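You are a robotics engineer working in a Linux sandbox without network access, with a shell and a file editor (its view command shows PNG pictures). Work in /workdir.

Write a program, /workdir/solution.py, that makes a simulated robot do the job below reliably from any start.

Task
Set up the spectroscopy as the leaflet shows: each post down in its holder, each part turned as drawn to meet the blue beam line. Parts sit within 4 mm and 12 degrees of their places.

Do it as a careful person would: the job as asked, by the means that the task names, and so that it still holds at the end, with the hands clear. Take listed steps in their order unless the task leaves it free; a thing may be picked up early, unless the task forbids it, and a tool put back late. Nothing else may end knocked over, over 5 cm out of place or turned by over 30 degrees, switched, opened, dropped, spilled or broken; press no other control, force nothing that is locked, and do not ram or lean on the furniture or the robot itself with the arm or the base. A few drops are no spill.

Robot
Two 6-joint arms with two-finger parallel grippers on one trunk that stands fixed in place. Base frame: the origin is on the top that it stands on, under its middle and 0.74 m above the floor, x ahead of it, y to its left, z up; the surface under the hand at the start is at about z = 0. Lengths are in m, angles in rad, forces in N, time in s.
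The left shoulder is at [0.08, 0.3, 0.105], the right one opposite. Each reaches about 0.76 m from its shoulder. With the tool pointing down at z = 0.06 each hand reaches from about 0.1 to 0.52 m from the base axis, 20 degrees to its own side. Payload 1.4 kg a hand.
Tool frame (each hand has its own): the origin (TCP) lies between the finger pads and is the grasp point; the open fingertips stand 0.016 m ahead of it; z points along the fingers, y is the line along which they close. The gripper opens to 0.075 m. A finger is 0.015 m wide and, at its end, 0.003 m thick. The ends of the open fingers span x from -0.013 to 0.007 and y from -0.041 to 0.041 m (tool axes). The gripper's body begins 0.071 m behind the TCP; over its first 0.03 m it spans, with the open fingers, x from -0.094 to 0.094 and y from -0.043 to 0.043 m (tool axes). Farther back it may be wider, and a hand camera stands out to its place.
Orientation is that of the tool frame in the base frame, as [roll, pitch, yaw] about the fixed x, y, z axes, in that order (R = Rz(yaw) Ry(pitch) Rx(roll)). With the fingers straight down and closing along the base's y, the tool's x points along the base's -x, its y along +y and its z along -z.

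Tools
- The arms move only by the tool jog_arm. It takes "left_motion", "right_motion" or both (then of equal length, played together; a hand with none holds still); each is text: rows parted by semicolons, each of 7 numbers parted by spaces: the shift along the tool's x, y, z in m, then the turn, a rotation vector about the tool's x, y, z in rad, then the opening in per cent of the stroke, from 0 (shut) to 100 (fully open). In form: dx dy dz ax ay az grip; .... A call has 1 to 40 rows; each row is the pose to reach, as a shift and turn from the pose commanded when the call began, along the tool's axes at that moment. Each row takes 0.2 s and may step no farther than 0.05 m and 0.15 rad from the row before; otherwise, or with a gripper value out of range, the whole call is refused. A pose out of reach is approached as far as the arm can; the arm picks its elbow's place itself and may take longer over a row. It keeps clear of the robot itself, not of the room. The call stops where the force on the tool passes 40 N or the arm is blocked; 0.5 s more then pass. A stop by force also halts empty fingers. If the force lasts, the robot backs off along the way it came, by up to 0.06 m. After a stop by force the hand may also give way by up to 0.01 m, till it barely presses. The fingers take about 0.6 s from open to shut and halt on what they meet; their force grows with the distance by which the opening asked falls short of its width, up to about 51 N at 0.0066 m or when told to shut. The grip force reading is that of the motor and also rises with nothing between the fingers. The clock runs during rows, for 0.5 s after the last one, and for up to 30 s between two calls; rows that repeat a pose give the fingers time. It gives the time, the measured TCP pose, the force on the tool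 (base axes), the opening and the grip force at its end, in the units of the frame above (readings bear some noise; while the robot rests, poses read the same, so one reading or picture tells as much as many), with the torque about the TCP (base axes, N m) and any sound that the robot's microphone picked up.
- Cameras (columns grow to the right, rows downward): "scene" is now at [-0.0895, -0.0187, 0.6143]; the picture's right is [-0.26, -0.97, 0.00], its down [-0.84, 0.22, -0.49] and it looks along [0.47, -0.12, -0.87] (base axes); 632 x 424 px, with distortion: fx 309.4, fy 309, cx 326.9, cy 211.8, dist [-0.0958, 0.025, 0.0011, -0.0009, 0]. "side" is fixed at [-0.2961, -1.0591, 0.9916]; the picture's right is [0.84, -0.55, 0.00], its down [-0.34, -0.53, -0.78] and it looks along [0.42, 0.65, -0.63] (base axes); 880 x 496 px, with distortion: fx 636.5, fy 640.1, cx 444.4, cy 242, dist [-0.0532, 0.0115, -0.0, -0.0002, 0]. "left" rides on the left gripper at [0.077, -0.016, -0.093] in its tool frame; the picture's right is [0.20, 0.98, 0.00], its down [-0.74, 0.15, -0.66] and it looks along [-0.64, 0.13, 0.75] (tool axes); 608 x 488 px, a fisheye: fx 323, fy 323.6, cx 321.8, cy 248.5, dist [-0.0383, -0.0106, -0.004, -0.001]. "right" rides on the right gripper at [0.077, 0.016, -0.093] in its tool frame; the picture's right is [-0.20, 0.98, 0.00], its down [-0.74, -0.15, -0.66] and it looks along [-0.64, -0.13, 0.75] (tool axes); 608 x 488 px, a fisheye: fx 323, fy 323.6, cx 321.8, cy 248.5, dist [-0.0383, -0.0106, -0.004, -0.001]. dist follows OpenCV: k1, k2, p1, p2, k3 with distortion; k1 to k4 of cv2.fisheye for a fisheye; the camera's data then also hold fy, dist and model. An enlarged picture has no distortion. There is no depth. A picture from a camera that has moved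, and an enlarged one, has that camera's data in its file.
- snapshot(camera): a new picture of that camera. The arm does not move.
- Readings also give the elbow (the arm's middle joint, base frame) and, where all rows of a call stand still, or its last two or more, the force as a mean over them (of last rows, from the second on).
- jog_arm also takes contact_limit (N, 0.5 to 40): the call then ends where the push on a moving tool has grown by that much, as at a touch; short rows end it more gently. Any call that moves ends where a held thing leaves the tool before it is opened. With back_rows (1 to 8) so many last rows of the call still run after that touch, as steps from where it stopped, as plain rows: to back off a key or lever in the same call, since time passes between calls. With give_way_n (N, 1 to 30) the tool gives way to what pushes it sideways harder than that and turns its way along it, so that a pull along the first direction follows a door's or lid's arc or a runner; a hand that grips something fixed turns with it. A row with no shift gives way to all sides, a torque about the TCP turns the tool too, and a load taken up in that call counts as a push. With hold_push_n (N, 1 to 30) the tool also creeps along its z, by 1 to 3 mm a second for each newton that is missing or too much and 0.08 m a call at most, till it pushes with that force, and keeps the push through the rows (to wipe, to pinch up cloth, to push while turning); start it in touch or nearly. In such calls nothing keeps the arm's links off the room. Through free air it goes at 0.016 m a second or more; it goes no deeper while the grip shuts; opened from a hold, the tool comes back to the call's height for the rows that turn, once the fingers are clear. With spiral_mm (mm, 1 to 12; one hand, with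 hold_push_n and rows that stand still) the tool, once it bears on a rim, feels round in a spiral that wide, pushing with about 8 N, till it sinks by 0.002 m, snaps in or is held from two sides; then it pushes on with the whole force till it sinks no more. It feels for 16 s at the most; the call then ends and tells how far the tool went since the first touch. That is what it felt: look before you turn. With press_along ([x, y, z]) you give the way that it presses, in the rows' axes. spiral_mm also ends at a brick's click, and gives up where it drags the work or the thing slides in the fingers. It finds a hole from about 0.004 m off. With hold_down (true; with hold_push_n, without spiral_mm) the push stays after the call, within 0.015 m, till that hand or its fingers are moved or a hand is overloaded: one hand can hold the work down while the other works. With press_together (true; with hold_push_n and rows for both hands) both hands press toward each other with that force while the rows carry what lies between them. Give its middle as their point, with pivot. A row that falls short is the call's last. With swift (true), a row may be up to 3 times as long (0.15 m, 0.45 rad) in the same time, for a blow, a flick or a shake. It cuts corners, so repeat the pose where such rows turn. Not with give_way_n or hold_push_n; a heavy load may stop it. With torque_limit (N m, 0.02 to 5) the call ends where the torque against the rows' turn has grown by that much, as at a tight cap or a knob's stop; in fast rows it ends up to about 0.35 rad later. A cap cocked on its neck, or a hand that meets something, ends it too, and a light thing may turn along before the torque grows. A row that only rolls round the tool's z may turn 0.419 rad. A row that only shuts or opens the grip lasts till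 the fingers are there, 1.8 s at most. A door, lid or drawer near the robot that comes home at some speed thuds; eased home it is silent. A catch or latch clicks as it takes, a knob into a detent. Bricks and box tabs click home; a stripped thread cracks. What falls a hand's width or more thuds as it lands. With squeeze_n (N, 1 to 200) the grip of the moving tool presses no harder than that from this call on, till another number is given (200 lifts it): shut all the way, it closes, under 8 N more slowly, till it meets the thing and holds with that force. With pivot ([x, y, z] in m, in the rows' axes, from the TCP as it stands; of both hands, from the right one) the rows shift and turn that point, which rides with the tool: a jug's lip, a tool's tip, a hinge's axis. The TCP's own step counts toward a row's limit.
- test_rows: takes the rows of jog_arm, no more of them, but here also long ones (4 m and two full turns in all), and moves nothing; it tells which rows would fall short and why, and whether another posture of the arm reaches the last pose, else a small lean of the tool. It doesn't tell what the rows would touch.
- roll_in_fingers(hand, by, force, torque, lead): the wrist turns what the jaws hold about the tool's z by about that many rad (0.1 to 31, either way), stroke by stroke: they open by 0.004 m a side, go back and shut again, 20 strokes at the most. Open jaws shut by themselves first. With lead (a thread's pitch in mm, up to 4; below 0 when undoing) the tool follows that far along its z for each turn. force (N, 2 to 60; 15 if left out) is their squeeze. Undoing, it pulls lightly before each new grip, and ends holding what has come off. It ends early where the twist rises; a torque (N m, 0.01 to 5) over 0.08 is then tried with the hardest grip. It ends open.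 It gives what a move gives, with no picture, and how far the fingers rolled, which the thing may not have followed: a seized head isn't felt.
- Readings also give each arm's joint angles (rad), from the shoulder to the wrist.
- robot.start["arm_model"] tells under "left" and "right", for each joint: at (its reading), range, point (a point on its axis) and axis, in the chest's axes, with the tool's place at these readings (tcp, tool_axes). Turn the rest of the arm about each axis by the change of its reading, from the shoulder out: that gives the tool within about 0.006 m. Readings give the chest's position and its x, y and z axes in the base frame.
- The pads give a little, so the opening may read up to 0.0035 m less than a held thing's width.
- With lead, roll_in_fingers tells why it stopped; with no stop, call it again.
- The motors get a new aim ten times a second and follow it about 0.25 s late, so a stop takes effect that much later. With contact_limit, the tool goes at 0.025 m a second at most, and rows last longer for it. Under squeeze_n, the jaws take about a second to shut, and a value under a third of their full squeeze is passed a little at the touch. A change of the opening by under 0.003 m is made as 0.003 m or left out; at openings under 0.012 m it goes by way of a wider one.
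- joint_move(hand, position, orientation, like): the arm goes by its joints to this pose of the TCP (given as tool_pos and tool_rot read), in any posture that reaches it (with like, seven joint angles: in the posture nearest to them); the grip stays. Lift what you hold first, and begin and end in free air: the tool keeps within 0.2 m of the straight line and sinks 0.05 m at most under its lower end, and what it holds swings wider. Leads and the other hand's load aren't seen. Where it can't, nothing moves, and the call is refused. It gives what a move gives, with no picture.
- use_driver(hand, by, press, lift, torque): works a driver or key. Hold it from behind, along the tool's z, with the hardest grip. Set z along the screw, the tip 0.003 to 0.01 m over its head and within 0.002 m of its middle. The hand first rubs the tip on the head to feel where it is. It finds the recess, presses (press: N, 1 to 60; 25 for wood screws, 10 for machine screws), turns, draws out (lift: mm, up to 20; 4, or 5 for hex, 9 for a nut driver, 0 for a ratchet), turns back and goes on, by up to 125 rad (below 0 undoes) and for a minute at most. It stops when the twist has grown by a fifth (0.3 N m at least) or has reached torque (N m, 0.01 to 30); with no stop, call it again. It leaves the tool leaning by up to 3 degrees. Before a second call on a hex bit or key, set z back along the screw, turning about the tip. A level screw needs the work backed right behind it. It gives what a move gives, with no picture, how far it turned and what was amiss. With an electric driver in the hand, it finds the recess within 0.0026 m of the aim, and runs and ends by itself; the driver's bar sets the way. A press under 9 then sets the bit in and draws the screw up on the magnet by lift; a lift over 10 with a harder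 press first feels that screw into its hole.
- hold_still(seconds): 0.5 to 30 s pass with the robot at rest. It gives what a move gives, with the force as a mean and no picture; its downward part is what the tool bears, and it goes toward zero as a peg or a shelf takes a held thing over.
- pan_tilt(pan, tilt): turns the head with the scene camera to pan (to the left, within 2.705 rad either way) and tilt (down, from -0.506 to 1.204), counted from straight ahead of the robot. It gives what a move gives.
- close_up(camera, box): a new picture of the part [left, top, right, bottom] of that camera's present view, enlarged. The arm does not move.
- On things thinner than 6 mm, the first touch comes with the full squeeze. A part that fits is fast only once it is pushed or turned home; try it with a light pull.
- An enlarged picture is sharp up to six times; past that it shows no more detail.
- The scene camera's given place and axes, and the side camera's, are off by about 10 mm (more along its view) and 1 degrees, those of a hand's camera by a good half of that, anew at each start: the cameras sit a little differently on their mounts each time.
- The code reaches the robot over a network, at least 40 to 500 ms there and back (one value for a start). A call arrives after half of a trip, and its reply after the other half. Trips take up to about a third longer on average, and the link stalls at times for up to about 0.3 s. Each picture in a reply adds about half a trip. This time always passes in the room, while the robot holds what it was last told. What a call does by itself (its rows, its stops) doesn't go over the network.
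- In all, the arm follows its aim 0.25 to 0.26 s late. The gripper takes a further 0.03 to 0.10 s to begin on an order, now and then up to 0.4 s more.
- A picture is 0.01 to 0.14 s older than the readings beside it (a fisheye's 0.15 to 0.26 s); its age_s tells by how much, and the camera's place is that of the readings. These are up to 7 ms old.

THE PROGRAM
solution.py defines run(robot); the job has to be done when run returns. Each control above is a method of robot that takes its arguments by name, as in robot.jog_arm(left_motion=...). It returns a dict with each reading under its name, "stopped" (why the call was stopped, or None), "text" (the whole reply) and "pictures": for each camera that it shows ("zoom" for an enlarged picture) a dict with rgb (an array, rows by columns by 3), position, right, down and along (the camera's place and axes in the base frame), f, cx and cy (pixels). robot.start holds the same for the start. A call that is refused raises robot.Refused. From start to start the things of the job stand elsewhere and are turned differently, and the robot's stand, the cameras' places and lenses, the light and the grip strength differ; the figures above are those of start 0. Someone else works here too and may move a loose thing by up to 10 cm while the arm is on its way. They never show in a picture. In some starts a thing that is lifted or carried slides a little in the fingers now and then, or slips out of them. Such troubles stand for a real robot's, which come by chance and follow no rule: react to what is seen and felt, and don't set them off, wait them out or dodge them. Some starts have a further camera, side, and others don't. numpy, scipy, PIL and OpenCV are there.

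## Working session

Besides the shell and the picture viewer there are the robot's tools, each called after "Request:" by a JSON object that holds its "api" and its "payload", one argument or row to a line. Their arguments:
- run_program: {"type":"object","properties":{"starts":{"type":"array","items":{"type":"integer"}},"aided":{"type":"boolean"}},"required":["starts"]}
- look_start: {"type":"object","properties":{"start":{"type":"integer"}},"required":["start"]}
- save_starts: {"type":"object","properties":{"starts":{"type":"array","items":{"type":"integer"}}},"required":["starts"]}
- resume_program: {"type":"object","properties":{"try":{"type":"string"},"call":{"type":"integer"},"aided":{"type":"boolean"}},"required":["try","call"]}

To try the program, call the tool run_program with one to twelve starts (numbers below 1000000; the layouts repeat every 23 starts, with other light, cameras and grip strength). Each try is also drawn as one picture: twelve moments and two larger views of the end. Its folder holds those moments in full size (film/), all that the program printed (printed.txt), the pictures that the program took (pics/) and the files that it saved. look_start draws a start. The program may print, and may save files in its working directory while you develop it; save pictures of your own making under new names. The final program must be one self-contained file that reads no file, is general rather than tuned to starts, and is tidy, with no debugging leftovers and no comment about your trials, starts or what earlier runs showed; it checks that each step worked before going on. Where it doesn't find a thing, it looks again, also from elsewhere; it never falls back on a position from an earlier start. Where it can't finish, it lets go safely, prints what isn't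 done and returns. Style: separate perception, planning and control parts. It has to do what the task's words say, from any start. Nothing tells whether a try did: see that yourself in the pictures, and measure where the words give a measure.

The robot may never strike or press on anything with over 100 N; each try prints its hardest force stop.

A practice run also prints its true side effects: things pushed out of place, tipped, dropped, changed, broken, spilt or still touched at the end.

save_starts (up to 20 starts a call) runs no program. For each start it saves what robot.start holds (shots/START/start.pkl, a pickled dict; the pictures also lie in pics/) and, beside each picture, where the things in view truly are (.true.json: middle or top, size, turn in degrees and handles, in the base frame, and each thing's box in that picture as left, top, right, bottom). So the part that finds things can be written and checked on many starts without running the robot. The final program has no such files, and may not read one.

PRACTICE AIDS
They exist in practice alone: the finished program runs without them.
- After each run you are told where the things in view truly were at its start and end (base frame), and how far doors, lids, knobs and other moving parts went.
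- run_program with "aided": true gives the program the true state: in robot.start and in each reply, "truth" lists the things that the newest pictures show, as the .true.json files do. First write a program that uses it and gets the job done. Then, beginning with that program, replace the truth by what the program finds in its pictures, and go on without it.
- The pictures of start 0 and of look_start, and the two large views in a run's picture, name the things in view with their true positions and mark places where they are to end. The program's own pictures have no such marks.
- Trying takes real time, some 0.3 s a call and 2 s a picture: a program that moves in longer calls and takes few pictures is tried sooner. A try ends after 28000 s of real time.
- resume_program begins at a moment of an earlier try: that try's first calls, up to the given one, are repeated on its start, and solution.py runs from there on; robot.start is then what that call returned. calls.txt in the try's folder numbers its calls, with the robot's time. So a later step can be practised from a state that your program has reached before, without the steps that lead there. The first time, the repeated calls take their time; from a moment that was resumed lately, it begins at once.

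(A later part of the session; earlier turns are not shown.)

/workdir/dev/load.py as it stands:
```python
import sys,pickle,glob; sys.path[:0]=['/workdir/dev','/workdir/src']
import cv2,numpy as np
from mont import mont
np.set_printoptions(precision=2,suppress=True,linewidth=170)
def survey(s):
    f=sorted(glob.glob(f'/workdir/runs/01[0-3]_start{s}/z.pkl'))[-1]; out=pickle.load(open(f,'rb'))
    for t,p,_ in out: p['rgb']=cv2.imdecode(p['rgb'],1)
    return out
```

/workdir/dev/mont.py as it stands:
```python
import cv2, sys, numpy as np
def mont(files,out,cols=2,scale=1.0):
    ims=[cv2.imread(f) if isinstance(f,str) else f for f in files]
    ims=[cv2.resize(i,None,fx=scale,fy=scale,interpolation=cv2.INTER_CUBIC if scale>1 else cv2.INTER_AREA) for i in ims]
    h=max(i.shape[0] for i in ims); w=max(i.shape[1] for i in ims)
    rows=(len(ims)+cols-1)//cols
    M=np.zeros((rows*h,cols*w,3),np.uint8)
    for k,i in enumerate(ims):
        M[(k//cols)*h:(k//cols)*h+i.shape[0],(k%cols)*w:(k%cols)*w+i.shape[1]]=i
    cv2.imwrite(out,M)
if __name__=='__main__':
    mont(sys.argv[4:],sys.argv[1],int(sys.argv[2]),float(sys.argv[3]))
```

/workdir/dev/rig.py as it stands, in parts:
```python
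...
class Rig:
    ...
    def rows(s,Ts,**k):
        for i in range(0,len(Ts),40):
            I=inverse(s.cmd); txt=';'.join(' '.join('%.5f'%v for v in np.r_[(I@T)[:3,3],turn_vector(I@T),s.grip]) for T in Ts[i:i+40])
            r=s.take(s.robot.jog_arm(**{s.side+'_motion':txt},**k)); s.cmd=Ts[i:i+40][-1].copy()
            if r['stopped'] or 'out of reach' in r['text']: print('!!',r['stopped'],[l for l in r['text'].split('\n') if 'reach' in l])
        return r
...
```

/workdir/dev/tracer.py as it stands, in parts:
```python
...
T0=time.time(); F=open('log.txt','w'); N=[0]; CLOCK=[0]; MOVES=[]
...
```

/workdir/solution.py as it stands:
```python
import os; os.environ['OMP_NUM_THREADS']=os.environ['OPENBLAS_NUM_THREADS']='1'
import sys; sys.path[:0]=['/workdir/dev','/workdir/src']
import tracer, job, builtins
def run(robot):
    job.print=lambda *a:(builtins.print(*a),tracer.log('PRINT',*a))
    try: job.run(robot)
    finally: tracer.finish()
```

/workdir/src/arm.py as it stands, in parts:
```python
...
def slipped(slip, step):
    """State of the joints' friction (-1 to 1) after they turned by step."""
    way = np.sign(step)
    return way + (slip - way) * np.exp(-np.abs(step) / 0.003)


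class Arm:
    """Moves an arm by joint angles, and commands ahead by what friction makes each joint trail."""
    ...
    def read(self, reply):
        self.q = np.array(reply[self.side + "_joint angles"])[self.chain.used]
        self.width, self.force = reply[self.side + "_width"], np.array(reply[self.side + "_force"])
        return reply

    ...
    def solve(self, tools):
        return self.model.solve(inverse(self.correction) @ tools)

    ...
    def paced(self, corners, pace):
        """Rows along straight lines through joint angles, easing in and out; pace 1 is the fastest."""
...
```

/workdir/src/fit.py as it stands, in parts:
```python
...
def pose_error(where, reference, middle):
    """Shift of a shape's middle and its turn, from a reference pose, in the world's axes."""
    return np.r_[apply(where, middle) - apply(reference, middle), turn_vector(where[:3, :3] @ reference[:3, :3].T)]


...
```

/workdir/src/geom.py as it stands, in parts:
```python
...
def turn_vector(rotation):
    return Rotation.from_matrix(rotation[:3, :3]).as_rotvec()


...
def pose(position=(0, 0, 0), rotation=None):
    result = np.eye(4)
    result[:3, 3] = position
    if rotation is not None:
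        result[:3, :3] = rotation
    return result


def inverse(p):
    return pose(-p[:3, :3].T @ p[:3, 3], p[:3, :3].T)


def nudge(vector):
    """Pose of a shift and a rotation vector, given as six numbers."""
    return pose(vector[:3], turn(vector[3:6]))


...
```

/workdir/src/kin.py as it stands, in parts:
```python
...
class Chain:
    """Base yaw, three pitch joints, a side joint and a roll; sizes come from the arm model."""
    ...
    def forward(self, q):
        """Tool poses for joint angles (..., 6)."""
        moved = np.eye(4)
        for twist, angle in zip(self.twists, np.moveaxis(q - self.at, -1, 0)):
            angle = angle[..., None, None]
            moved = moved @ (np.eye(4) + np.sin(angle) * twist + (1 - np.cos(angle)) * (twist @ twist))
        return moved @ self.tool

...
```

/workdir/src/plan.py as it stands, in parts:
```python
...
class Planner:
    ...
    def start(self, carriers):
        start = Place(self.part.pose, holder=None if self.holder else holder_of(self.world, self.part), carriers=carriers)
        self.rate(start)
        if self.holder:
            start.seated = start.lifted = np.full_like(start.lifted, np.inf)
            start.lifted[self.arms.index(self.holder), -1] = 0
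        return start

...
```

```bash
cd /workdir; awk '/v002_mirror/,/v011_mirror/' runs/013_start3/log.txt | cut -c1-150
```

```text
[ 102  135]   update mirror 0.45 sight 0.96 [-0.24 -0.51 -0.06] [ 0.01  0.07 -0.24] at [378.28 362.7   22.73] v002_mirror
[ 103  137]    mv l 5 d 19.3 err [-0.91 -0.06  0.47] [ 0.24 -0.04  0.07] F [ 0.4 -1.   1.7] w 47.1   
[ 104  139]    mv l 3 d 1.1 err [-0.27 -1.46 -1.76] [-0.59  0.27 -0.32] F [-1.4 -0.3  0.4] w 47.1   
[ 105  140]    mv l 3 d 2.4 err [ 0.35 -0.26 -0.6 ] [-0.35  0.09  0.  ] F [-0.2 -0.3 -1.2] w 47.1   
[ 105  142]    mv l 5 d 20.1 err [ 2.41 -0.85  7.03] [ 0.25 -0.84 -0.35] F [-0.4  0.2  1.1] w 47.1   
[ 106  143]    mv l 3 d 7.6 err [1.4  0.16 0.15] [ 0.19 -0.45 -0.21] F [ 0.3 -0.2  1.6] w 47.1   
[ 107  144]    mv l 3 d 1.8 err [-0.36 -0.02 -1.36] [-0.18 -0.21  0.82] F [-1.  -0.6 -1.2] w 47.1   
[ 108  146]    mv l 2 d 0.0 err [-1.54 -0.64 -1.01] [-0.24  0.51  0.16] F [-1.5 -0.7 -0.2] w 27.0   
[ 109  147]    mv l 1 d 0.0 err [0. 0. 0.] [0. 0. 0.] F [-0.3 -0.4  0.3] w 27.0   
[ 109  147]  closed mirror width 27.0 of 31.3 [-2.08 -0.66 -2.27] [-0.34  0.4   0.97]
[ 112  149]    mv l 6 d 30.2 err [-2.23 -0.14 -2.64] [-0.18  0.   -0.06] F [ 0.4  0.  -2.5] w 27.0   
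[ 113  149]   inhand 0.38 0.38 [-1.57  1.96 -0.99] [-0.6  -0.12  0.87] v003_held
[ 124  159]    mv l 40 d 334.0 err [ 1.99 -0.1  -2.21] [ 0.46  0.29 -0.15] F [-0.5 -0.3  0. ] w 27.0   
[ 127  161]    mv l 9 d 84.5 err [-0.28  0.26 -3.1 ] [ 1.03 -0.47 -0.4 ] F [ 0.  -0.1  0.4] w 27.0   
[ 128  162]    mv l 1 d 0.0 err [0. 0. 0.] [-0. -0.  0.] F [-0.4  0.3 -0.3] w 27.0   
[ 129  162]   dots [-0.2   0.22 -0.52] [-0.01  0.   -0.39]
[ 129  162]   inhand 0.39 0.39 [-0.05  0.1  -0.28] [-0.19 -0.38 -0.04] v004_held
[ 131  164]    mv l 3 d 3.5 err [-0.15 -0.82 -0.36] [ 0.27 -0.14 -0.06] F [-1.2  0.2 -1.3] w 27.0   
[ 133  166]    mv l 3 d 1.1 err [-0.32  0.26  0.73] [-0.5   0.36  0.12] F [-1.2 -1.  -1.6] w 27.0   
[ 134  167]    mv l 3 d 1.0 err [ 0.89  0.95 -1.94] [ 0.78 -0.47  0.09] F [ 0.8  0.8 -1.4] w 27.0   
[ 136  168]    mv l 3 d 2.2 err [-0.11 -1.03  2.74] [-1.29  0.43 -0.11] F [-0.3 -0.1 -2.9] w 27.0   
[ 137  170]    mv l 3 d 3.7 err [-0.72 -0.79 -0.86] [0.03 0.11 0.05] F [ 1.4  1.8 -1.8] w 27.0   
[ 138  170]   dots [ 0.11  0.93 -0.54] [0.18 0.08 0.1 ]
[ 139  170]   inhand 0.39 0.39 [-0.09  0.04 -0.07] [-0.01 -0.22 -0.08] v005_held
[ 141  172]    mv l 3 d 0.4 err [-0.65 -1.3   1.66] [-0.06  0.29  0.01] F [-1.4 -0.3 -0.8] w 27.0   
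[ 142  173]    mv l 3 d 2.2 err [ 0.46  0.85 -0.31] [-0.06 -0.16 -0.07] F [-2.1 -0.1  0.3] w 27.0   
[ 143  174]    mv l 3 d 0.8 err [ 0.65  0.57 -0.86] [-0.   -0.1   0.28] F [ 1.1  0.3 -1.5] w 27.0   
[ 145  176]    mv l 3 d 1.0 err [-0.    0.12  0.18] [ 0.04 -0.22  0.17] F [-0.6  0.  -3.8] w 27.0   
[ 147  178]    mv l 6 d 13.6 err [-0.73 -3.35 13.34] [-2.86 -0.41 -0.18] F [-1.5  0.3  4.3] w 27.0 P  
[ 147  178]  down to 17.2 [-0.67 -8.17 30.67] [-2.91 -0.41 -0.4 ] F [-1.5  0.3  4.3]
[ 150  180]    mv l 6 d 23.5 err [0.12 0.39 2.64] [-1.03  0.7  -0.79] F [-0.5  0.  -2.8] w 27.0   
[ 150  180] PRINT the mirror did not go in
[ 150  180] PLAN end mirror 7.0 L w31 lean 60/60 H0, L~ w40 lean 15/15 goal
[ 152  182]    mv l 3 d 3.4 err [-0.03  0.21 -1.54] [0.42 0.22 0.35] F [ 2.3  1.2 -1.2] w 27.0   
[ 153  182]    mv l 1 d 0.0 err [-0.2  -0.34  0.53] [-0.1   0.06  0.  ] F [ 2.1  0.4 -1.5] w 27.0   
[ 154  182]   dots [ 0.11  0.88 -0.89] [ 0.09  0.02 -0.24]
[ 155  182]   inhand 0.39 0.39 [ 0.04  0.02 -0.11] [-0.03  0.01 -0.07] v006_held
[ 157  185]    mv l 4 d 4.4 err [-0.96 -1.21  2.34] [-0.11 -0.22 -0.19] F [-0.4  0.1  0. ] w 27.0   
[ 158  186]    mv l 3 d 4.0 err [ 0.18 -0.28 -0.29] [-0.41 -0.01  0.08] F [-0.6  0.1  0.4] w 27.0   
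[ 159  188]    mv l 3 d 0.6 err [ 0.97  1.41 -2.3 ] [ 0.6  -0.09  0.07] F [ 1.   0.9 -2.4] w 27.0   
[ 161  189]    mv l 3 d 3.2 err [-1.42 -2.09  3.07] [-0.37  0.35 -0.15] F [-0.6  0.  -2.1] w 27.0   
[ 162  190]    mv l 3 d 4.0 err [-0.77 -0.64  0.73] [-0.79  0.64  0.29] F [ 0.5 -0.9 -1.9] w 27.0   
[ 163  190]   dots [ 0.23 -1.04  1.15] [-0.26 -0.03  0.05]
[ 163  190]   inhand 0.39 0.39 [ 0.07 -0.07 -0.09] [0.04 0.05 0.02] v007_held
[ 165  192]    mv l 3 d 1.6 err [0.71 1.08 0.37] [ 0.21 -0.4  -0.4 ] F [-0.6 -0.3  0.3] w 27.0   
[ 167  194]    mv l 3 d 2.0 err [ 0.72  0.33 -2.12] [ 0.72 -0.48  0.11] F [ 2.2  1.2 -2.1] w 27.0   
[ 168  195]    mv l 3 d 2.3 err [-0.49 -0.43  2.76] [-0.98  0.61  0.22] F [-1.1  0.6 -3.3] w 27.0   
[ 170  196]    mv l 3 d 3.1 err [-1.28 -1.82 -0.1 ] [ 0.07 -0.04 -0.09] F [ 0.4 -0.1 -0.2] w 27.0   
[ 171  198]    mv l 3 d 2.4 err [0.87 1.8  0.5 ] [-0.33  0.18 -0.17] F [-2.2 -1.3 -0.1] w 27.0   
[ 172  198]   dots [-0.19  0.68 -0.58] [ 0.26 -0.05 -0.13]
[ 173  198]   inhand 0.39 0.39 [-0.11  0.06  0.08] [ 0.04 -0.06 -0.11] v008_held
[ 175  200]    mv l 3 d 2.9 err [ 0.81  0.82 -1.12] [ 0.07 -0.2   0.37] F [ 1.2  1.1 -1. ] w 27.0   
[ 176  201]    mv l 3 d 1.5 err [-0.2  -0.37  0.55] [-0.08 -0.21 -0.1 ] F [-0.1 -0.3 -2.2] w 27.0   
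[ 178  202]    mv l 3 d 0.9 err [ 0.18  0.26 -1.41] [ 0.35  0.25 -0.02] F [ 0.3  0.2 -1.8] w 27.0   
[ 179  204]    mv l 3 d 1.8 err [ 0.39  0.76 -0.55] [-0.19  0.46  0.29] F [ 0.3  0.2 -2.1] w 27.0   
[ 181  206]    mv l 6 d 13.1 err [-1.58 -1.53 12.46] [-0.33 -3.27 -0.38] F [-4.9  4.5  6.2] w 27.0 P  
[ 181  206]  down to 17.2 [ 2.54 -2.85 30.63] [-0.34 -3.28 -0.61] F [-4.9  4.5  6.2]
[ 183  208]    mv l 6 d 23.9 err [-0.95 -1.64  2.7 ] [-0.01 -1.37 -0.4 ] F [-1.2  0.  -4.1] w 27.0   
[ 183  208] PRINT the mirror did not go in
[ 184  208] PLAN end mirror 7.0 L w31 lean 60/60 H0, L~ w40 lean 15/15 goal
[ 186  210]    mv l 3 d 4.1 err [ 0.31  0.13 -1.69] [-0.05  1.35  0.3 ] F [-2.3 -0.7 -1.2] w 27.0   
[ 187  210]    mv l 1 d 0.0 err [ 0.03  0.04 -0.  ] [-0.04  0.03  0.03] F [-2.2  0.1 -1.8] w 27.0   
[ 188  210]   dots [-0.09  0.28 -0.26] [ 0.02  0.04 -0.19]
[ 188  210]   inhand 0.36 0.36 [-0.89 -0.02 -0.09] [ 0.33 -2.11 -0.13] v009_held
[ 190  213]    mv l 4 d 4.5 err [-0.19 -0.06 -3.6 ] [ 1.12 -0.1  -0.1 ] F [-0.6  0.1 -0.4] w 27.0   
[ 191  214]    mv l 3 d 2.8 err [-0.22 -0.16  2.85] [-0.89  0.15 -0.26] F [-0.6 -0.8 -1.1] w 27.0   
[ 193  215]    mv l 3 d 3.4 err [ 0.65  1.17 -2.28] [ 0.36 -0.3   0.22] F [ 1.5  1.  -1. ] w 27.0   
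[ 194  217]    mv l 3 d 2.7 err [-0.61 -1.22  2.76] [-0.71  0.35 -0.14] F [-0.6  0.4 -1.8] w 27.0   
[ 195  218]    mv l 3 d 3.5 err [-0.04 -0.04 -2.64] [0.74 0.03 0.16] F [-0.2  0.4 -0.8] w 27.0   
[ 196  218]   dots [ 0.34 -0.39  0.78] [-0.18 -0.04 -0.01]
[ 196  218]   inhand 0.36 0.36 [-0.03 -0.04 -0.16] [ 0.07 -0.23 -0.03] v010_held
[ 198  220]    mv l 3 d 0.9 err [0.32 0.21 0.17] [ 0.04 -0.1   0.25] F [-2.1 -1.  -0.8] w 27.0   
[ 200  222]    mv l 3 d 0.9 err [0.79 0.59 2.98] [-0.38 -0.23 -0.67] F [-2.1 -0.7 -0.2] w 27.0   
[ 201  223]    mv l 4 d 3.2 err [-0.72 -0.35 -1.66] [-0.12  0.11  0.28] F [ 4.  -0.8 -2.4] w 27.0   
[ 203  224]    mv l 3 d 2.2 err [-0.3 -0.2  0.7] [-0.35  0.41  0.1 ] F [-2.2 -0.6 -0.3] w 27.0   
[ 205  226]    mv l 6 d 14.2 err [-0.28 -0.34 -1.07] [ 0.22  0.21 -0.2 ] F [-1.3 -1.3  0.7] w 27.0 P  
[ 205  226]  down to 17.2 [-0.67 -0.16 15.86] [ 0.22  0.24 -0.21] F [-1.3 -1.3  0.7]
[ 207  229]    mv l 8 d 19.3 err [-0.39 -0.08  2.99] [-0.09 -0.73 -0.45] F [-2.7  3.5  5.5] w 27.0 P  
[ 207  229]  down to -2.5 [ 0.76 -0.58  0.59] [-0.09 -0.72 -0.47] F [-2.7  3.5  5.5]
[ 208  230]    mv l 2 d 0.0 err [-0.48 -0.35  1.17] [-0.17 -0.79 -0.36] F [-1.   0.   2.5] w 42.9   
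[ 209  231]    mv l 1 d 0.0 err [0. 0. 0.] [ 0. -0. -0.] F [-0.5  0.4  1.8] w 42.9   
[ 211  235]    mv l 17 d 37.2 err [ 3.34  1.05 -3.33] [0.19 0.33 0.86] F [ 2.4  0.3 -0.3] w 42.9   
[ 212  236]    mv l 1 d 0.0 err [0. 0. 0.] [ 0. -0. -0.] F [2.5 0.5 0.5] w 42.9   
[ 213  236]   dots [ 0.79  0.8  -0.42] [-0.06  0.27  0.32]
[ 213  236]   update mirror 0.42 sight 0.93 [-0.11 -0.03  1.37] [-0.03 -0.2  -0.48] at [138.72  55.19  76.37] v011_mirror
```

```bash
cd /workdir; export OMP_NUM_THREADS=1; grep '!!' runs/013_start3/log.txt | cut -c100-420; cat > dev/lag.py <<'E'
from load import *
from arm import *
def commands(run,s):
    """per side: list of (cmd joint rows, q before, q after, pressing, held, force, fresh)"""
    M=pickle.load(open(f'/workdir/runs/{run}/moves.pkl','rb')); st=pickle.load(open(f'/workdir/shots/{s}/start.pkl','rb')); out={}
    bad=[('!!' in l) for l in open(f'/workdir/runs/{run}/log.txt') if '   mv ' in l]
    for side in('left','right'):
        c=Chain(st['arm_model'][side],np.array(st['chest position'])); q=np.array(st[side+'_joint angles'])[c.used]; C=c.forward(q); L=out[side]=[]
        for m,b in zip(M,bad):
            if m[0]!=side: continue
            _,aim,slip,path,pressing,qe,held,F,w,trail=m; o=inverse(c.forward(aim+trail*slip)); rows=[]
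            for p in path:
                slip,aim=slipped(slip,p-aim),p; rows.append(C@o@c.forward(p+trail*slip))
            C=rows[-1]; qc=c.solve(np.array(rows))[0]
            if b: C=c.forward(qe)
            L.append((qc,q,qe,pressing,held,F,b)); q=qe
    return out
if __name__=='__main__':
    D=commands('013_start3',3)['left']; np.set_printoptions(precision=1)
    last=None
    for k,(qc,q0,q1,p,h,F,b) in enumerate(D[:110]):
        if last is not None and k>14: print(k,'%2d'%len(qc),'P' if p else ' ','H' if h else ' ','dc',' '.join('%6.1f'%v for v in np.clip((qc[-1]-last)*1e3,-99,99)),'| dq',' '.join('%5.0f'%v for v in np.clip((q1-q0)*1e3,-99,99)),'| c-q',' '.join('%6.1f'%v for v in (qc[-1]-q1)*1e3))
        last=qc[-1]
E
cd dev; python3 lag.py
```

```text
!! None | ["left hand out of reach, approached as far as the arm can: row 2 (row 2: the arm would meet the robot's body; short by 0.005 m and 0.017 rad)"] 
 !! None | ["left hand out of reach, approached as far as the arm can: row 2 (row 2: the arm would meet the robot's body; short by 0.004 m and 0.0 rad)"] 
 !! None | ["left hand out of reach, approached as far as the arm can: row 4 (row 4: the arm would meet the robot's body; short by 0.004 m and 0.0 rad)"] 
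 !! None | ["left hand out of reach, approached as far as the arm can: row 2 (row 2: the arm would meet the robot's body; short by 0.007 m and 0.0 rad)"] 
15  1     dc    0.0    0.0    0.0   -0.0   -0.0    0.0 | dq     0     4     0     0     0     2 | c-q    3.5    9.9   -9.1    5.0    7.0    1.5
16  5     dc   11.5   11.8   99.0  -99.0   11.2    5.3 | dq    10    14    99   -99     8     5 | c-q    5.0    7.6   11.7  -12.2   10.2    1.8
17  1     dc    0.0    0.0    0.0   -0.0   -0.0    0.0 | dq     2     0     2    -2     4     0 | c-q    3.0    7.6    9.7  -10.2    6.2    1.8
18  5     dc  -45.0   10.2   55.6  -80.9  -16.0  -56.5 | dq   -33     7    58   -78     0   -38 | c-q   -9.0   10.9    7.3  -13.1   -9.7  -16.6
19  3     dc   -2.9    3.2  -10.7   -2.6  -16.0   -4.2 | dq    -4     5     0    -7   -16   -11 | c-q   -7.9    9.0   -3.4   -8.7   -9.7   -9.8
20  3     dc    8.0  -14.1  -10.5   19.5   27.3   22.5 | dq     0     0    -4     5     7     7 | c-q    0.0   -5.1   -9.9    5.8   10.7    5.7
21  5     dc  -34.5   18.3   62.5  -99.0    4.7  -54.1 | dq   -29     5    40   -82     9   -43 | c-q   -5.5    8.2   12.6  -17.3    6.4   -5.4
22  3     dc   -5.1   13.8   11.9  -10.0  -21.1   13.4 | dq    -4    11    16   -21    -5     0 | c-q   -6.5   11.0    8.5   -6.4   -9.7    8.0
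23  3     dc   -1.2    2.4  -15.0   29.1   -5.9   13.1 | dq    -2     5    -2    14    -5    20 | c-q   -5.7    8.4   -4.5    8.7  -10.7    1.2
24  2     dc    0.0    0.0    0.0   -0.0   -0.0    0.0 | dq     0     4    -2     9    -4     4 | c-q   -5.7    4.4   -2.5   -0.3   -6.7   -2.8
25  1     dc    0.0    0.0    0.0   -0.0   -0.0    0.0 | dq     0     0     0     0     0     0 | c-q   -5.7    4.4   -2.5   -0.3   -6.7   -2.8
26  6   H dc    0.6  -56.7  -91.4   99.0    1.4    0.2 | dq    -1   -41   -71    99    -3    -2 | c-q   -4.1  -11.3  -22.8   11.4   -2.2   -0.7
27 40   H dc   99.0  -99.0   99.0  -99.0   99.0  -99.0 | dq    99   -99    99   -99    99   -99 | c-q    8.2  -12.4    6.3   -9.5   25.4  -11.3
28  9   H dc   99.0   99.0   72.3  -19.6   85.7  -99.0 | dq    99    99    77   -21    84   -99 | c-q    2.7    7.7    1.6   -8.1   27.1   -1.0
29  1   H dc   -0.0   -0.0    0.0   -0.0   -0.0   -0.0 | dq     0     0     0     0     0     0 | c-q    2.7    7.7    1.6   -8.1   27.1   -1.0
30  3   H dc    0.2   12.6   13.6  -18.8   14.8   43.2 | dq    -1    17    12   -21    14    24 | c-q    4.0    3.3    3.2   -5.9   27.9   18.2
31  3   H dc    1.4  -15.2    4.7   -2.5    1.1    5.9 | dq     3    -5     3     0     1    16 | c-q    2.4   -6.9    4.9   -8.4   28.1    8.1
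32  3   H dc   -9.3   12.5    1.6   -2.3   -0.6  -26.0 | dq    -5     9     4     5     0   -12 | c-q   -2.0   -3.4    2.5  -15.7   27.4   -5.9
33  3   H dc    0.3  -26.4   -8.9  -19.9   -0.4   -1.3 | dq    -2   -21     2   -30     4   -11 | c-q    0.3   -8.8   -8.4   -5.5   23.1    3.8
34  3   H dc    7.8   36.5  -15.3   41.7  -20.7   27.5 | dq     4    23    -7    23    -9    18 | c-q    4.2    4.6  -16.7   13.2   11.3   13.3
35  3   H dc    3.2  -15.0   25.6  -38.6   24.0  -26.6 | dq     1    -2     3   -16     7   -12 | c-q    6.3   -8.3    5.9   -9.4   28.3   -1.3
36  3   H dc    1.6   -2.2   14.2   -5.6    5.2    3.5 | dq     2    -5    16    -9     7    -2 | c-q    6.0   -5.6    4.1   -5.9   26.5    4.3
37  3   H dc   -3.9   20.4  -18.3   18.4  -17.1   13.9 | dq    -2    10    -5     7    -3    12 | c-q    4.1    4.8   -9.2    5.5   12.4    6.2
38  3   H dc   -2.1  -23.8   -1.7  -10.7   -7.3  -22.9 | dq     0     0    -4     4     0    -2 | c-q    2.0  -19.0   -6.9   -9.2    5.2  -14.7
39  6 P H dc   -0.5   28.3   55.3  -95.0   -7.3  -13.7 | dq    -1    -3    33   -99    26   -34 | c-q    2.5   12.3   15.4   -1.1  -28.2    5.6
40  6   H dc   -2.8  -76.4  -84.3   99.0   -0.6   -0.5 | dq    -2   -61   -47    99   -35    -6 | c-q    1.7   -3.1  -21.9   19.0    6.2   11.1
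41  3   H dc    7.0   51.3   -7.7   24.0   12.4   40.0 | dq     3    41   -14    37    -2    42 | c-q    5.7    7.2  -15.6    6.0   20.6    9.1
42  1   H dc   -0.0   -0.0    0.0   -0.0   -0.0   -0.0 | dq     0     0    -2     0     0     0 | c-q    5.7    7.2  -13.6    6.0   20.6    9.1
43  4   H dc   -0.8   10.0   35.4  -63.3   23.2  -29.0 | dq     2    11    14   -42    14   -17 | c-q    2.9    6.2    7.8  -15.3   29.9   -2.9
44  3   H dc   -6.2    2.1    9.7   -7.3  -17.7   20.5 | dq    -3     3    14   -19    -2     7 | c-q   -0.4    5.3    3.4   -3.7   14.1   10.5
45  3   H dc   -1.0   -7.4  -16.5   30.1   -9.4    2.5 | dq    -2     0     0    19    -8     3 | c-q    0.7   -2.2  -13.1    7.5   12.7   10.0
46  3   H dc    5.4   -7.8  -16.0  -21.8   17.1  -12.3 | dq     2    -3   -17    -5     3    -7 | c-q    4.1   -7.0  -12.1   -9.3   26.9    4.7
47  3   H dc    1.5    8.6   26.1   -3.2    5.7   14.4 | dq     3     5     7    -2     2    21 | c-q    2.6   -3.4    7.0  -10.4   30.6   -1.9
48  3   H dc    0.5  -21.7    5.3   22.8  -13.1  -30.1 | dq     0   -19    14     3    -2   -35 | c-q    3.1   -6.1   -1.7    9.4   19.5    2.9
49  3   H dc   -0.0   37.8  -19.8   -1.5   -6.4   33.9 | dq    -2    26    -5     2    -2    19 | c-q    5.1    5.7  -16.5    5.9   15.1   17.8
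50  3   H dc    2.1  -31.9   -2.9  -11.4   -1.2    0.6 | dq     2   -16    -9     0     0    13 | c-q    5.2  -10.2  -10.4   -5.5   14.0    5.4
51  3   H dc   -3.2   25.4   20.1  -10.6   -1.8  -28.6 | dq     0    16     2    -7    -1   -16 | c-q    2.1   -0.8    7.7   -9.1   13.2   -7.1
52  3   H dc   -2.0  -32.0   11.4   17.4    1.1   11.7 | dq     0   -28    15     2     0    -2 | c-q    0.0   -4.9    4.1    6.2   14.3    6.6
53  3   H dc   -6.7   43.7   -7.9  -22.5   13.2   13.9 | dq    -3    30    -1    -9     8    16 | c-q   -3.6    8.9   -2.9   -7.3   19.6    4.5
54  3   H dc   -0.4  -29.5   -3.0   -5.6  -14.7  -27.1 | dq     0    -9     0    -9    -1   -18 | c-q   -4.1  -11.6   -5.9   -3.9    5.9   -4.7
55  3   H dc   -0.8    2.7   -3.1   18.4  -10.6   19.3 | dq    -2     0     0     7   -11     6 | c-q   -2.9   -8.9   -8.9    7.5    6.3    8.6
56  3   H dc    6.3    2.7   -3.0   -9.7   22.2    1.1 | dq     2     0    -2     4     5    14 | c-q    1.4   -6.2   -9.9   -6.2   23.5   -4.3
57  6 P H dc    3.3   53.7   50.0  -96.3    6.0  -31.9 | dq    14    35    21   -49    56   -30 | c-q   -9.3   12.5   19.2  -53.5  -26.4   -6.2
58  6   H dc   -3.9  -75.4  -85.9   99.0   -1.9    3.6 | dq   -11   -52   -51    84   -33    -7 | c-q   -2.2  -11.0  -15.7    6.9    4.6    4.4
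59  3   H dc   -6.4  -11.2   18.8    3.8  -35.1   24.9 | dq    -7   -14     2     9   -40    23 | c-q   -1.6   -8.1    1.0    1.7    9.6    6.3
60  1   H dc   -0.0   -0.0    0.0   -0.0   -0.0   -0.0 | dq     0     0     0     0     0     1 | c-q   -1.6   -8.1    1.0    1.7    9.6    5.3
61  4   H dc   23.1   48.3   52.8  -90.2   72.6  -28.9 | dq    16    38    45   -65    50   -12 | c-q    5.5    2.2    8.8  -23.5   32.2  -11.6
62  3   H dc    1.6  -31.5    3.2  -11.4    9.2    7.3 | dq     2   -26     7   -24    14   -10 | c-q    5.1   -3.3    5.0  -10.9   27.4    5.7
63  3   H dc   -8.7   39.1  -16.5   32.1  -20.4   28.5 | dq    -2    26    -1    20    -5    24 | c-q   -1.6    9.9  -10.5    1.3   12.0   10.2
64  3   H dc   -5.7  -31.2  -10.5  -21.0   -3.9  -27.3 | dq    -4   -19    -7   -15    -2   -21 | c-q   -3.3   -2.3  -14.0   -4.7   10.1    4.0
65  3   H dc   -0.8   31.7   11.9   26.3   -1.2   25.2 | dq    -1    23     0    19    -7    19 | c-q   -3.1    6.4   -2.1    2.6   15.9   10.1
66  3   H dc   12.0  -21.0   27.3  -45.5   24.5  -25.9 | dq     5     1    10   -19    13    -1 | c-q    3.9  -15.6   15.2  -23.9   27.5  -14.7
67  3   H dc    3.4  -23.5    4.1   -8.0  -12.4  -18.4 | dq     0   -36    17   -28     0   -46 | c-q    7.3   -3.1    2.2   -3.9   15.0   12.8
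68  4   H dc    2.6   53.2  -28.0   37.3  -13.0   53.1 | dq     5    47   -17    23    -2    58 | c-q    4.9    3.1   -8.7   10.4    4.1    7.9
69  3   H dc  -12.9  -38.5   13.3  -11.7   -5.0  -35.2 | dq    -5   -18     0     0    -4   -14 | c-q   -3.0  -17.4    4.6   -1.3    3.0  -13.2
70  6 P H dc   -2.9   61.1   56.2  -94.3   10.4   -7.0 | dq    -2    37    44   -81    -3   -12 | c-q   -3.9    6.7   16.8  -14.5   16.5   -8.2
71  8 P H dc    8.2   65.3   51.2  -99.0    1.8   14.3 | dq     7    54    52   -99    17    -7 | c-q   -2.7   18.0   16.0  -19.9    1.2   13.1
72  2     dc   -0.0   -0.0    0.0   -0.0   -0.0   -0.0 | dq     0    11     3   -12     2     3 | c-q   -2.7    7.0   13.0   -7.9   -0.8   10.1
73  1     dc   -0.0   -0.0    0.0   -0.0   -0.0   -0.0 | dq     0     0     0     0     0     0 | c-q   -2.7    7.0   13.0   -7.9   -0.8   10.1
74 17     dc   99.0   79.5  -99.0   99.0  -19.5   99.0 | dq    99    82   -99    99   -12    99 | c-q   11.3    4.5   -6.1   11.8   -8.2   13.0
75  1     dc   -0.0   -0.0    0.0   -0.0   -0.0   -0.0 | dq     0     0     0     0     0     0 | c-q   11.3    4.5   -6.1   11.8   -8.2   13.0
76 24     dc  -99.0   99.0  -99.0   99.0  -99.0   99.0 | dq   -99    99   -99    99   -99    99 | c-q   -5.8    7.5   -5.7    6.3   -4.7    3.1
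77  1     dc   -0.0    0.0   -0.0    0.0    0.0   -0.0 | dq     0     0     0     0     0     0 | c-q   -5.8    7.5   -5.7    6.3   -4.7    3.1
78  6     dc   -6.4  -55.9   99.0  -99.0    9.4  -19.5 | dq    -7   -37    99   -99     3   -12 | c-q   -5.1  -11.4   13.4   -9.7    1.7   -4.5
79  1     dc   -0.0    0.0   -0.0    0.0    0.0   -0.0 | dq    -2     0     0     0     0     0 | c-q   -3.1  -11.4   13.4   -9.7    1.7   -4.5
80  4     dc   27.9   28.9   66.3  -65.4   -9.4   34.5 | dq    21    12    67   -64    -1    24 | c-q    3.7    5.5   12.7  -11.1   -6.7    6.1
81  3     dc  -12.6  -21.4   -4.3   -1.1   -6.1  -16.2 | dq    -7    -1     0    -2    -9    -7 | c-q   -1.9  -14.9    8.4  -10.2   -3.8   -3.1
82  3     dc   -0.5  -14.3   -4.3    5.8   21.2    9.4 | dq     0   -12     0    -4     5     2 | c-q   -2.4  -17.2    4.1   -0.4   12.3    4.3
83  5     dc   29.1   38.0   69.7  -76.1    8.4   24.8 | dq    23     8    68   -69    14    21 | c-q    3.7   12.8    5.8   -7.5    6.8    8.1
84  3     dc   -9.6    9.1    0.7   -7.0  -23.6  -13.5 | dq    -5    12     0    -4   -12    -2 | c-q   -0.9    9.9    6.5  -10.6   -4.9   -3.4
85  3     dc   -2.1  -19.4    0.8   -3.1   11.3   -5.6 | dq     0     0     0    -2     3     0 | c-q   -3.0   -9.5    7.3  -11.7    3.4   -9.0
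86  2     dc   -0.0    0.0   -0.0    0.0    0.0   -0.0 | dq     2     0     0     0     0    -5 | c-q   -5.0   -9.5    7.3  -11.7    3.4   -4.0
87  1     dc   -0.0    0.0   -0.0    0.0    0.0   -0.0 | dq     0     0     0     0     0     0 | c-q   -5.0   -9.5    7.3  -11.7    3.4   -4.0
88 36 P H dc  -95.7   -1.1  -14.4   75.1   99.0   99.0 | dq   -89   -14     1    51    99    99 | c-q  -11.7    3.4   -8.1   12.4   -0.3   19.0
89  2     dc    0.0    0.0    0.0    0.0   -0.0    0.0 | dq    -4    -1     0     0    -2     3 | c-q   -7.7    4.4   -8.1   12.4    1.7   16.0
90  1     dc    0.0    0.0    0.0    0.0   -0.0    0.0 | dq     0     0     0     0     0     0 | c-q   -7.7    4.4   -8.1   12.4    1.7   16.0
91  7     dc   46.4    9.4  -99.0   99.0    2.4   47.5 | dq    33     3   -99    99     0    56 | c-q    5.7   10.8  -11.8   12.9    4.1    7.5
92  1     dc    0.0    0.0    0.0    0.0   -0.0    0.0 | dq     0     0     0     0     0     0 | c-q    5.7   10.8  -11.8   12.9    4.1    7.5
93 22     dc  -99.0  -99.0   99.0   99.0  -99.0  -99.0 | dq   -99   -99    99    99   -99   -99 | c-q  -12.8   -9.6   11.0    6.4   -8.1  -13.0
94  1     dc   -0.0   -0.0    0.0   -0.0   -0.0   -0.0 | dq     0     0     2     0     0     0 | c-q  -12.8   -9.6    9.0    6.4   -8.1  -13.0
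95  6     dc   -9.5  -28.6   99.0  -99.0  -13.1  -13.6 | dq   -14   -31    99   -99   -14   -20 | c-q   -8.3   -7.2   10.2  -10.6   -7.2   -6.6
96  1     dc   -0.0   -0.0    0.0   -0.0   -0.0   -0.0 | dq     0     0     0     0     0     0 | c-q   -8.3   -7.2   10.2  -10.6   -7.2   -6.6
97  5     dc    7.8   23.1   69.9  -72.4   -1.3    7.4 | dq     6     7    71   -72    -2     2 | c-q   -6.6    8.9    9.1  -11.0   -6.5   -1.2
98  5     dc    0.8    4.1   76.2  -82.1    6.7    2.6 | dq    -6     3    79   -82     0    -2 | c-q    0.3   10.0    6.3  -11.0    0.2    3.4
99  2     dc   -0.0   -0.0    0.0   -0.0   -0.0   -0.0 | dq     4     4     0     0     2     2 | c-q   -3.7    6.0    6.3  -11.0   -1.8    1.4
100  1     dc   -0.0   -0.0    0.0   -0.0   -0.0   -0.0 | dq     0     0     0     0     0     0 | c-q   -3.7    6.0    6.3  -11.0   -1.8    1.4
101  6   H dc    1.0  -25.5  -99.0   99.0    0.4    1.9 | dq     2   -11   -99    99     0     7 | c-q   -4.8   -8.5  -14.3    9.3   -1.4   -3.7
102 20   H dc   99.0   99.0  -99.0   18.4  -24.5   99.0 | dq    99    99   -99    23   -27    99 | c-q    4.9    3.6  -10.2    4.7    1.1    4.6
103  1   H dc    0.0   -0.0    0.0   -0.0   -0.0    0.0 | dq     0     0     0     0     0     0 | c-q    4.9    3.6  -10.2    4.7    1.1    4.6
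104  4   H dc    2.6  -21.7   44.5  -57.2   16.7    0.0 | dq     4    -2    24   -44    14     4 | c-q    3.5  -16.1   10.3   -8.5    3.8    0.6
105  3   H dc   -9.1   -9.3   10.2   -0.7  -23.9  -17.0 | dq    -2    -7    14    -5   -10    -5 | c-q   -3.6  -18.3    6.5   -4.2  -10.1  -11.4
106  3   H dc   -6.3   21.9  -14.4   18.0   -0.3   -1.1 | dq    -3     4    -3     7     0    -6 | c-q   -6.9   -0.4   -4.9    6.8  -10.5   -6.5
107  3   H dc   -1.5    2.7   -2.7   -9.9   -0.5   19.4 | dq     0     0     0    -4     0     7 | c-q   -8.4    2.3   -7.7    0.9  -11.0    5.8
108  3   H dc   -2.5   -0.0   18.0  -16.4   -2.8   -7.7 | dq    -6     0     3    -8    -7     0 | c-q   -4.9    2.3    7.3   -7.5   -6.8   -1.8
109  3   H dc   15.6   -0.2    9.5   -5.0   18.6   -7.7 | dq     9     0     9    -7     5    -1 | c-q    1.8    2.1    7.9   -5.5    6.9   -8.5
```

```bash
cd /workdir; cp solution.py dev/wrapper.py; cat > dev/exp_dither.py <<'E'
import os; os.environ['OMP_NUM_THREADS']=os.environ['OPENBLAS_NUM_THREADS']='1'
import sys,pickle,time; sys.path[:0]=['/workdir/dev','/workdir/src']
from space import *
def run(robot):
    arm=Arm(robot,'left'); c=arm.chain; rng=np.random.default_rng(0); L=[]
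    B=np.array([4.5,11,7,8,7,7])*1e-3
    cur=[arm.q.copy()]
    def send(qs):
        o=inverse(c.forward(cur[0])); rows=[]
        for q in qs:
            r=o@c.forward(q); rows.append(" ".join(f"{v:.6f}" for v in (*r[:3,3],*turn_vector(r),100)))
        r=robot.jog_arm(left_motion=';'.join(rows)); cur[0]=qs[-1]; arm.read(r)
        if r['stopped'] or 'out of reach' in r['text']: print(r['text'])
        return r
    def go(q):
        arm.aim=cur[0]; send(list(arm.paced([q],0.9)))
    modes={'plain':[0,0],'d6':[2.2,-1.8,1.4,-1.1,.8,-.5,0],'d10':[2.4,-2.2,2,-1.8,1.6,-1.4,1.2,-1,.8,-.5,0],'slow':[1.8,1.8,-1.5,-1.5,1.2,1.2,-.9,-.9,.5,0]}
    go(arm.q-np.eye(6)[1]*.35)
    for name,q0 in (('vert',[-.5,.1,1.3,1.6,1.57,0]),('side',[-.6,0.0,1.3,1.5,0.6,0.5])):
        q0=np.array(q0); go(q0); T0=c.forward(q0)
        for mode,amps in modes.items():
            for k in range(10):
                q=c.solve(T0@nudge(rng.normal(size=6)*np.repeat([.002,.006],3)))[0]
                t=time.time(); r=send([q+a*B*(1,1,-1,1,1,1) for a in amps])
                L.append((name,mode,q,{k:v for k,v in r.items() if k.startswith('left') or k=='time'},time.time()-t))
    print(r['text'])
    pickle.dump((L,robot.start['arm_model']['left'],robot.start['chest position']),open('z.pkl','wb'))
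E
cp dev/exp_dither.py solution.py
```

```text
(no output)
```

Request:
{"api": "run_program", "payload": {
  "starts": [3]
}}

```text
start 3: the program ran to its end; ended at 185 s after 83 calls; force stops 0; side effects: none; picture: runs/014_start3/film.png
truly, at the start (base frame, m): spectroscopy breadboard middle [0.258, -0.031, 0.028], turned -6.0 degrees; cell cradle middle [0.172, 0.367, 0.036], turned -36.0 degrees; red mirror middle [0.379, 0.365, 0.022], turned 34.0 degrees; cube table middle [0.293, 0.381, 0.035], turned -61.0 degrees; red mirror middle [0.53, -0.429, 0.022], turned 168.0 degrees; green detector middle [0.29, -0.22, 0.053], turned 104.0 degrees; blue collimator middle [0.174, 0.22, 0.046], turned -40.0 degrees; gold waveplate middle [0.476, 0.109, 0.048], turned -93.0 degrees; black iris middle [0.478, -0.114, 0.051], turned -149.0 degrees; red mirror middle [0.512, -0.332, 0.022], turned 58.0 degrees; polarising cube middle [0.44, -0.455, 0.01], turned -107.0 degrees; vapour cell middle [0.201, -0.367, 0.013], turned 31.0 degrees; heater jacket middle [0.401, -0.219, 0.016], turned -3.0 degrees; optics stand middle [0.408, -0.317, 0.013], turned -90.0 degrees; optics stand middle [0.375, 0.235, 0.013], turned -90.0 degrees; cell rest middle [0.29, -0.325, 0.007], turned -90.0 degrees
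truly, at the end (base frame, m): spectroscopy breadboard middle [0.258, -0.031, 0.028], turned -6.0 degrees; cell cradle middle [0.172, 0.367, 0.036], turned -36.0 degrees; red mirror middle [0.379, 0.365, 0.022], turned 34.0 degrees; cube table middle [0.293, 0.381, 0.035], turned -61.0 degrees; red mirror middle [0.53, -0.429, 0.022], turned 168.0 degrees; green detector middle [0.29, -0.22, 0.053], turned 104.0 degrees; blue collimator middle [0.174, 0.22, 0.046], turned -40.0 degrees; gold waveplate middle [0.476, 0.109, 0.048], turned -93.0 degrees; black iris middle [0.478, -0.114, 0.051], turned -149.0 degrees; red mirror middle [0.512, -0.332, 0.022], turned 58.0 degrees; polarising cube middle [0.44, -0.455, 0.01], turned -107.0 degrees; vapour cell middle [0.201, -0.367, 0.013], turned 31.0 degrees; heater jacket middle [0.401, -0.219, 0.016], turned -3.0 degrees; optics stand middle [0.408, -0.317, 0.013], turned -90.0 degrees; cell rest middle [0.29, -0.325, 0.007], turned -90.0 degrees; optics stand middle [0.375, 0.235, 0.013], turned -90.0 degrees
 0.01]
left_width: 0.0749
left_grasp_force: 0.0
left_joint angles: [-0.347, 0.099, 0.0, 1.309, 1.525, 1.567, 0.003]
left_elbow: [0.1031, 0.316, 0.3681]
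left hand out of reach, approached as far as the arm can: row 6 (row 6: joint 4 at its end (1 is at the shoulder); short by 0.024 m and 0.087 rad)
right_tool_pos: [0.3945, -0.295, 0.1274]
right_tool_rot: [3.131, -0.032, 3.137]
right_force: [0.1, 0.6, -0.1]
right_moment: [0.04, 0.0, 0.02]
right_width: 0.0749
right_grasp_force: 0.0
right_joint angles: [0.009, 0.45, 0.0, 1.267, 1.456, 1.56, 0.012]
right_elbow: [0.195, -0.2989, 0.343]
left joints allow a turn about the tool's z of: [2.094, -2.094]
chest position: [0.0, 0.0001, 0.1051]
chest axes: [[1.0, 0.0, 0.0], [0.0, 1.0, 0.0], [0.0, 0.0, 1.0]]
head pan, tilt: [0.182, 1.042]
time: 28.6
left_tool_pos: [0.3226, 0.4007, 0.2216]
left_tool_rot: [3.14, 0.201, -2.789]
left_force: [0.0, 0.1, 0.7]
left_moment: [-0.01, -0.02, -0.01]
left_width: 0.0749
left_grasp_force: 0.1
left_joint angles: [-0.365, 0.091, 0.0, 1.323, 1.527, 1.569, -0.012]
left_elbow: [0.1011, 0.316, 0.3681]
left hand out of reach, approached as far as the arm can: row 1 (row 1: joint 4 at its end (1 is at the shoulder); short by 0.005 m and 0.035 rad)
right_tool_pos: [0.3945, -0.295, 0.1274]
right_tool_rot: [3.131, -0.032, 3.137]
right_force: [0.3, 1.0, 0.1]
right_moment: [0.01, -0.03, 0.04]
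right_width: 0.0749
right_grasp_force: 0.1
right_joint angles: [0.009, 0.45, 0.0, 1.267, 1.456, 1.56, 0.012]
right_elbow: [0.195, -0.2989, 0.343]
left joints allow a turn about the tool's z of: [2.094, -2.094]
chest position: [0.0, 0.0001, 0.1051]
chest axes: [[1.0, 0.0, 0.0], [0.0, 1.0, 0.0], [0.0, 0.0, 1.0]]
head pan, tilt: [0.182, 1.042]
time: 184.9
left_tool_pos: [0.3566, 0.2867, 0.3322]
left_tool_rot: [-2.107, -0.009, -2.388]
left_force: [0.3, -0.3, -1.0]
left_moment: [0.02, 0.04, 0.0]
left_width: 0.0749
left_grasp_force: 0.1
left_joint angles: [-0.483, -0.047, 0.0, 1.381, 1.393, 0.592, 0.497]
left_elbow: [0.0669, 0.3029, 0.369]
right_tool_pos: [0.3945, -0.2952, 0.1274]
right_tool_rot: [3.131, -0.032, 3.137]
right_force: [-0.2, -0.3, 0.5]
right_moment: [0.02, 0.0, 0.03]
right_width: 0.0749
right_grasp_force: 0.0
right_joint angles: [0.007, 0.45, 0.0, 1.267, 1.456, 1.56, 0.012]
right_elbow: [0.195, -0.2989, 0.343]
left joints allow a turn about the tool's z of: [2.793, -1.571]
chest position: [0.0, 0.0001, 0.1051]
chest axes: [[1.0, 0.0, 0.0], [0.0, 1.0, 0.0], [0.0, 0.0, 1.0]]
head pan, tilt: [0.182, 1.042]
```

```bash
cd /workdir/dev; export OMP_NUM_THREADS=1; cat > an_dither.py <<'E'
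from load import *
from arm import *
L,am,ch=pickle.load(open(sys.argv[1],'rb')); c=Chain(am,np.array(ch)); np.set_printoptions(precision=1)
from collections import defaultdict
G=defaultdict(list)
for name,mode,q,r,t in L:
    T=pose(r['left_tool_pos'],Rotation.from_euler('xyz',r['left_tool_rot']).as_matrix()); qr=np.array(r['left_joint angles'])[c.used]; qt=c.solve(T)[0]
    G[name,mode].append(np.r_[(qr-q)*1e3,(qt-qr)*1e3,pose_error(T,c.forward(q),np.zeros(3))*1e3,pose_error(T,c.forward(q),Z*.07)[:3]*1e3,t])
for k,v in G.items():
    v=np.array(v); print(k,'t %.1f'%v[:,-1].mean(),'\n  q-c mean',v[:,:6].mean(0),'sd',v[:,:6].std(0),'| qT-qr',v[:,6:12].mean(0),v[:,6:12].std(0),'\n  pose mean',v[:,12:18].mean(0),'sd',v[:,12:18].std(0),'tip sd',v[:,18:21].std(0))
print(np.array([r['left_joint angles'] for *_,r,t in L[40:52]]).T*1e3/1.745)
E
python3 an_dither.py ../runs/014_start3/z.pkl | tail -19
```

```text
('side', 'plain') t 0.6 
  q-c mean [126.1 -19.5  49.1 -78.8 -14.7 -17.9] sd [3.7 8.1 6.2 7.  4.3 6.3] | qT-qr [ 0.2 -0.5  0.9 -0.8  0.1  0.4] [0.9 0.9 1.8 2.1 0.6 1.2] 
  pose mean [   5.1  -35.3   -4.6   24.3  -60.2 -140.6] sd [1.1 1.5 1.3 5.  5.6 3.7] tip sd [1.  1.6 1.5]
('side', 'd6') t 1.1 
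  q-c mean [126.1 -19.3  51.7 -77.1 -15.9 -16.2] sd [2.5 1.5 2.7 2.6 2.  1.7] | qT-qr [ 0.2 -0.2  0.6 -1.3  0.4  1.2] [0.8 0.8 1.  1.3 0.8 1.4] 
  pose mean [   4.7  -35.7   -5.    19.6  -56.  -139.9] sd [0.3 0.6 0.3 2.7 2.  2.4] tip sd [0.3 0.7 0.3]
('side', 'd10') t 1.4 
  q-c mean [124.7 -20.5  52.3 -75.4 -16.9 -17.3] sd [1.6 1.4 2.6 2.5 1.4 2.4] | qT-qr [ 0.5 -0.1  0.5 -1.1 -0.1  0.7] [0.8 0.8 0.9 1.  0.9 0.4] 
  pose mean [   4.5  -35.7   -4.8   19.1  -56.5 -139.9] sd [0.6 0.5 0.3 2.7 2.8 1.4] tip sd [0.7 0.6 0.2]
('side', 'slow') t 1.3 
  q-c mean [125.1 -17.6  47.6 -73.8 -16.6 -18.7] sd [1.6 1.7 2.2 2.5 1.5 2.4] | qT-qr [ 0.2 -0.2  0.6 -1.3  0.   1.2] [0.5 0.7 1.1 1.3 0.7 0.6] 
  pose mean [   4.9  -35.5   -4.4   20.1  -57.1 -140.5] sd [0.6 0.6 0.5 1.7 1.9 1.8] tip sd [0.7 0.6 0.6]
[[-268.2 -276.2 -268.8 -276.8 -275.1 -275.1 -276.2 -277.9 -276.2 -275.1 -265.9 -268.8]
 [  -9.2   -9.2  -13.2  -13.2  -13.2  -20.1  -17.8   -9.7   -8.   -10.9   -9.7  -10.9]
 [   0.     0.     0.     0.     0.     0.     0.     0.     0.     0.     0.     0. ]
 [ 774.2  775.4  777.1  779.4  779.4  784.   771.9  762.2  762.2  771.9  767.9  771.9]
 [ 817.2  822.9  808.   813.2  813.2  813.2  816.   830.4  832.1  814.9  826.4  812. ]
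 [ 338.1  338.1  338.1  337.   337.   337.   333.   333.   334.1  333.   347.3  335.8]
 [ 275.1  263.   287.1  269.9  272.2  272.8  273.9  272.2  265.3  273.9  277.9  281.9]]
```

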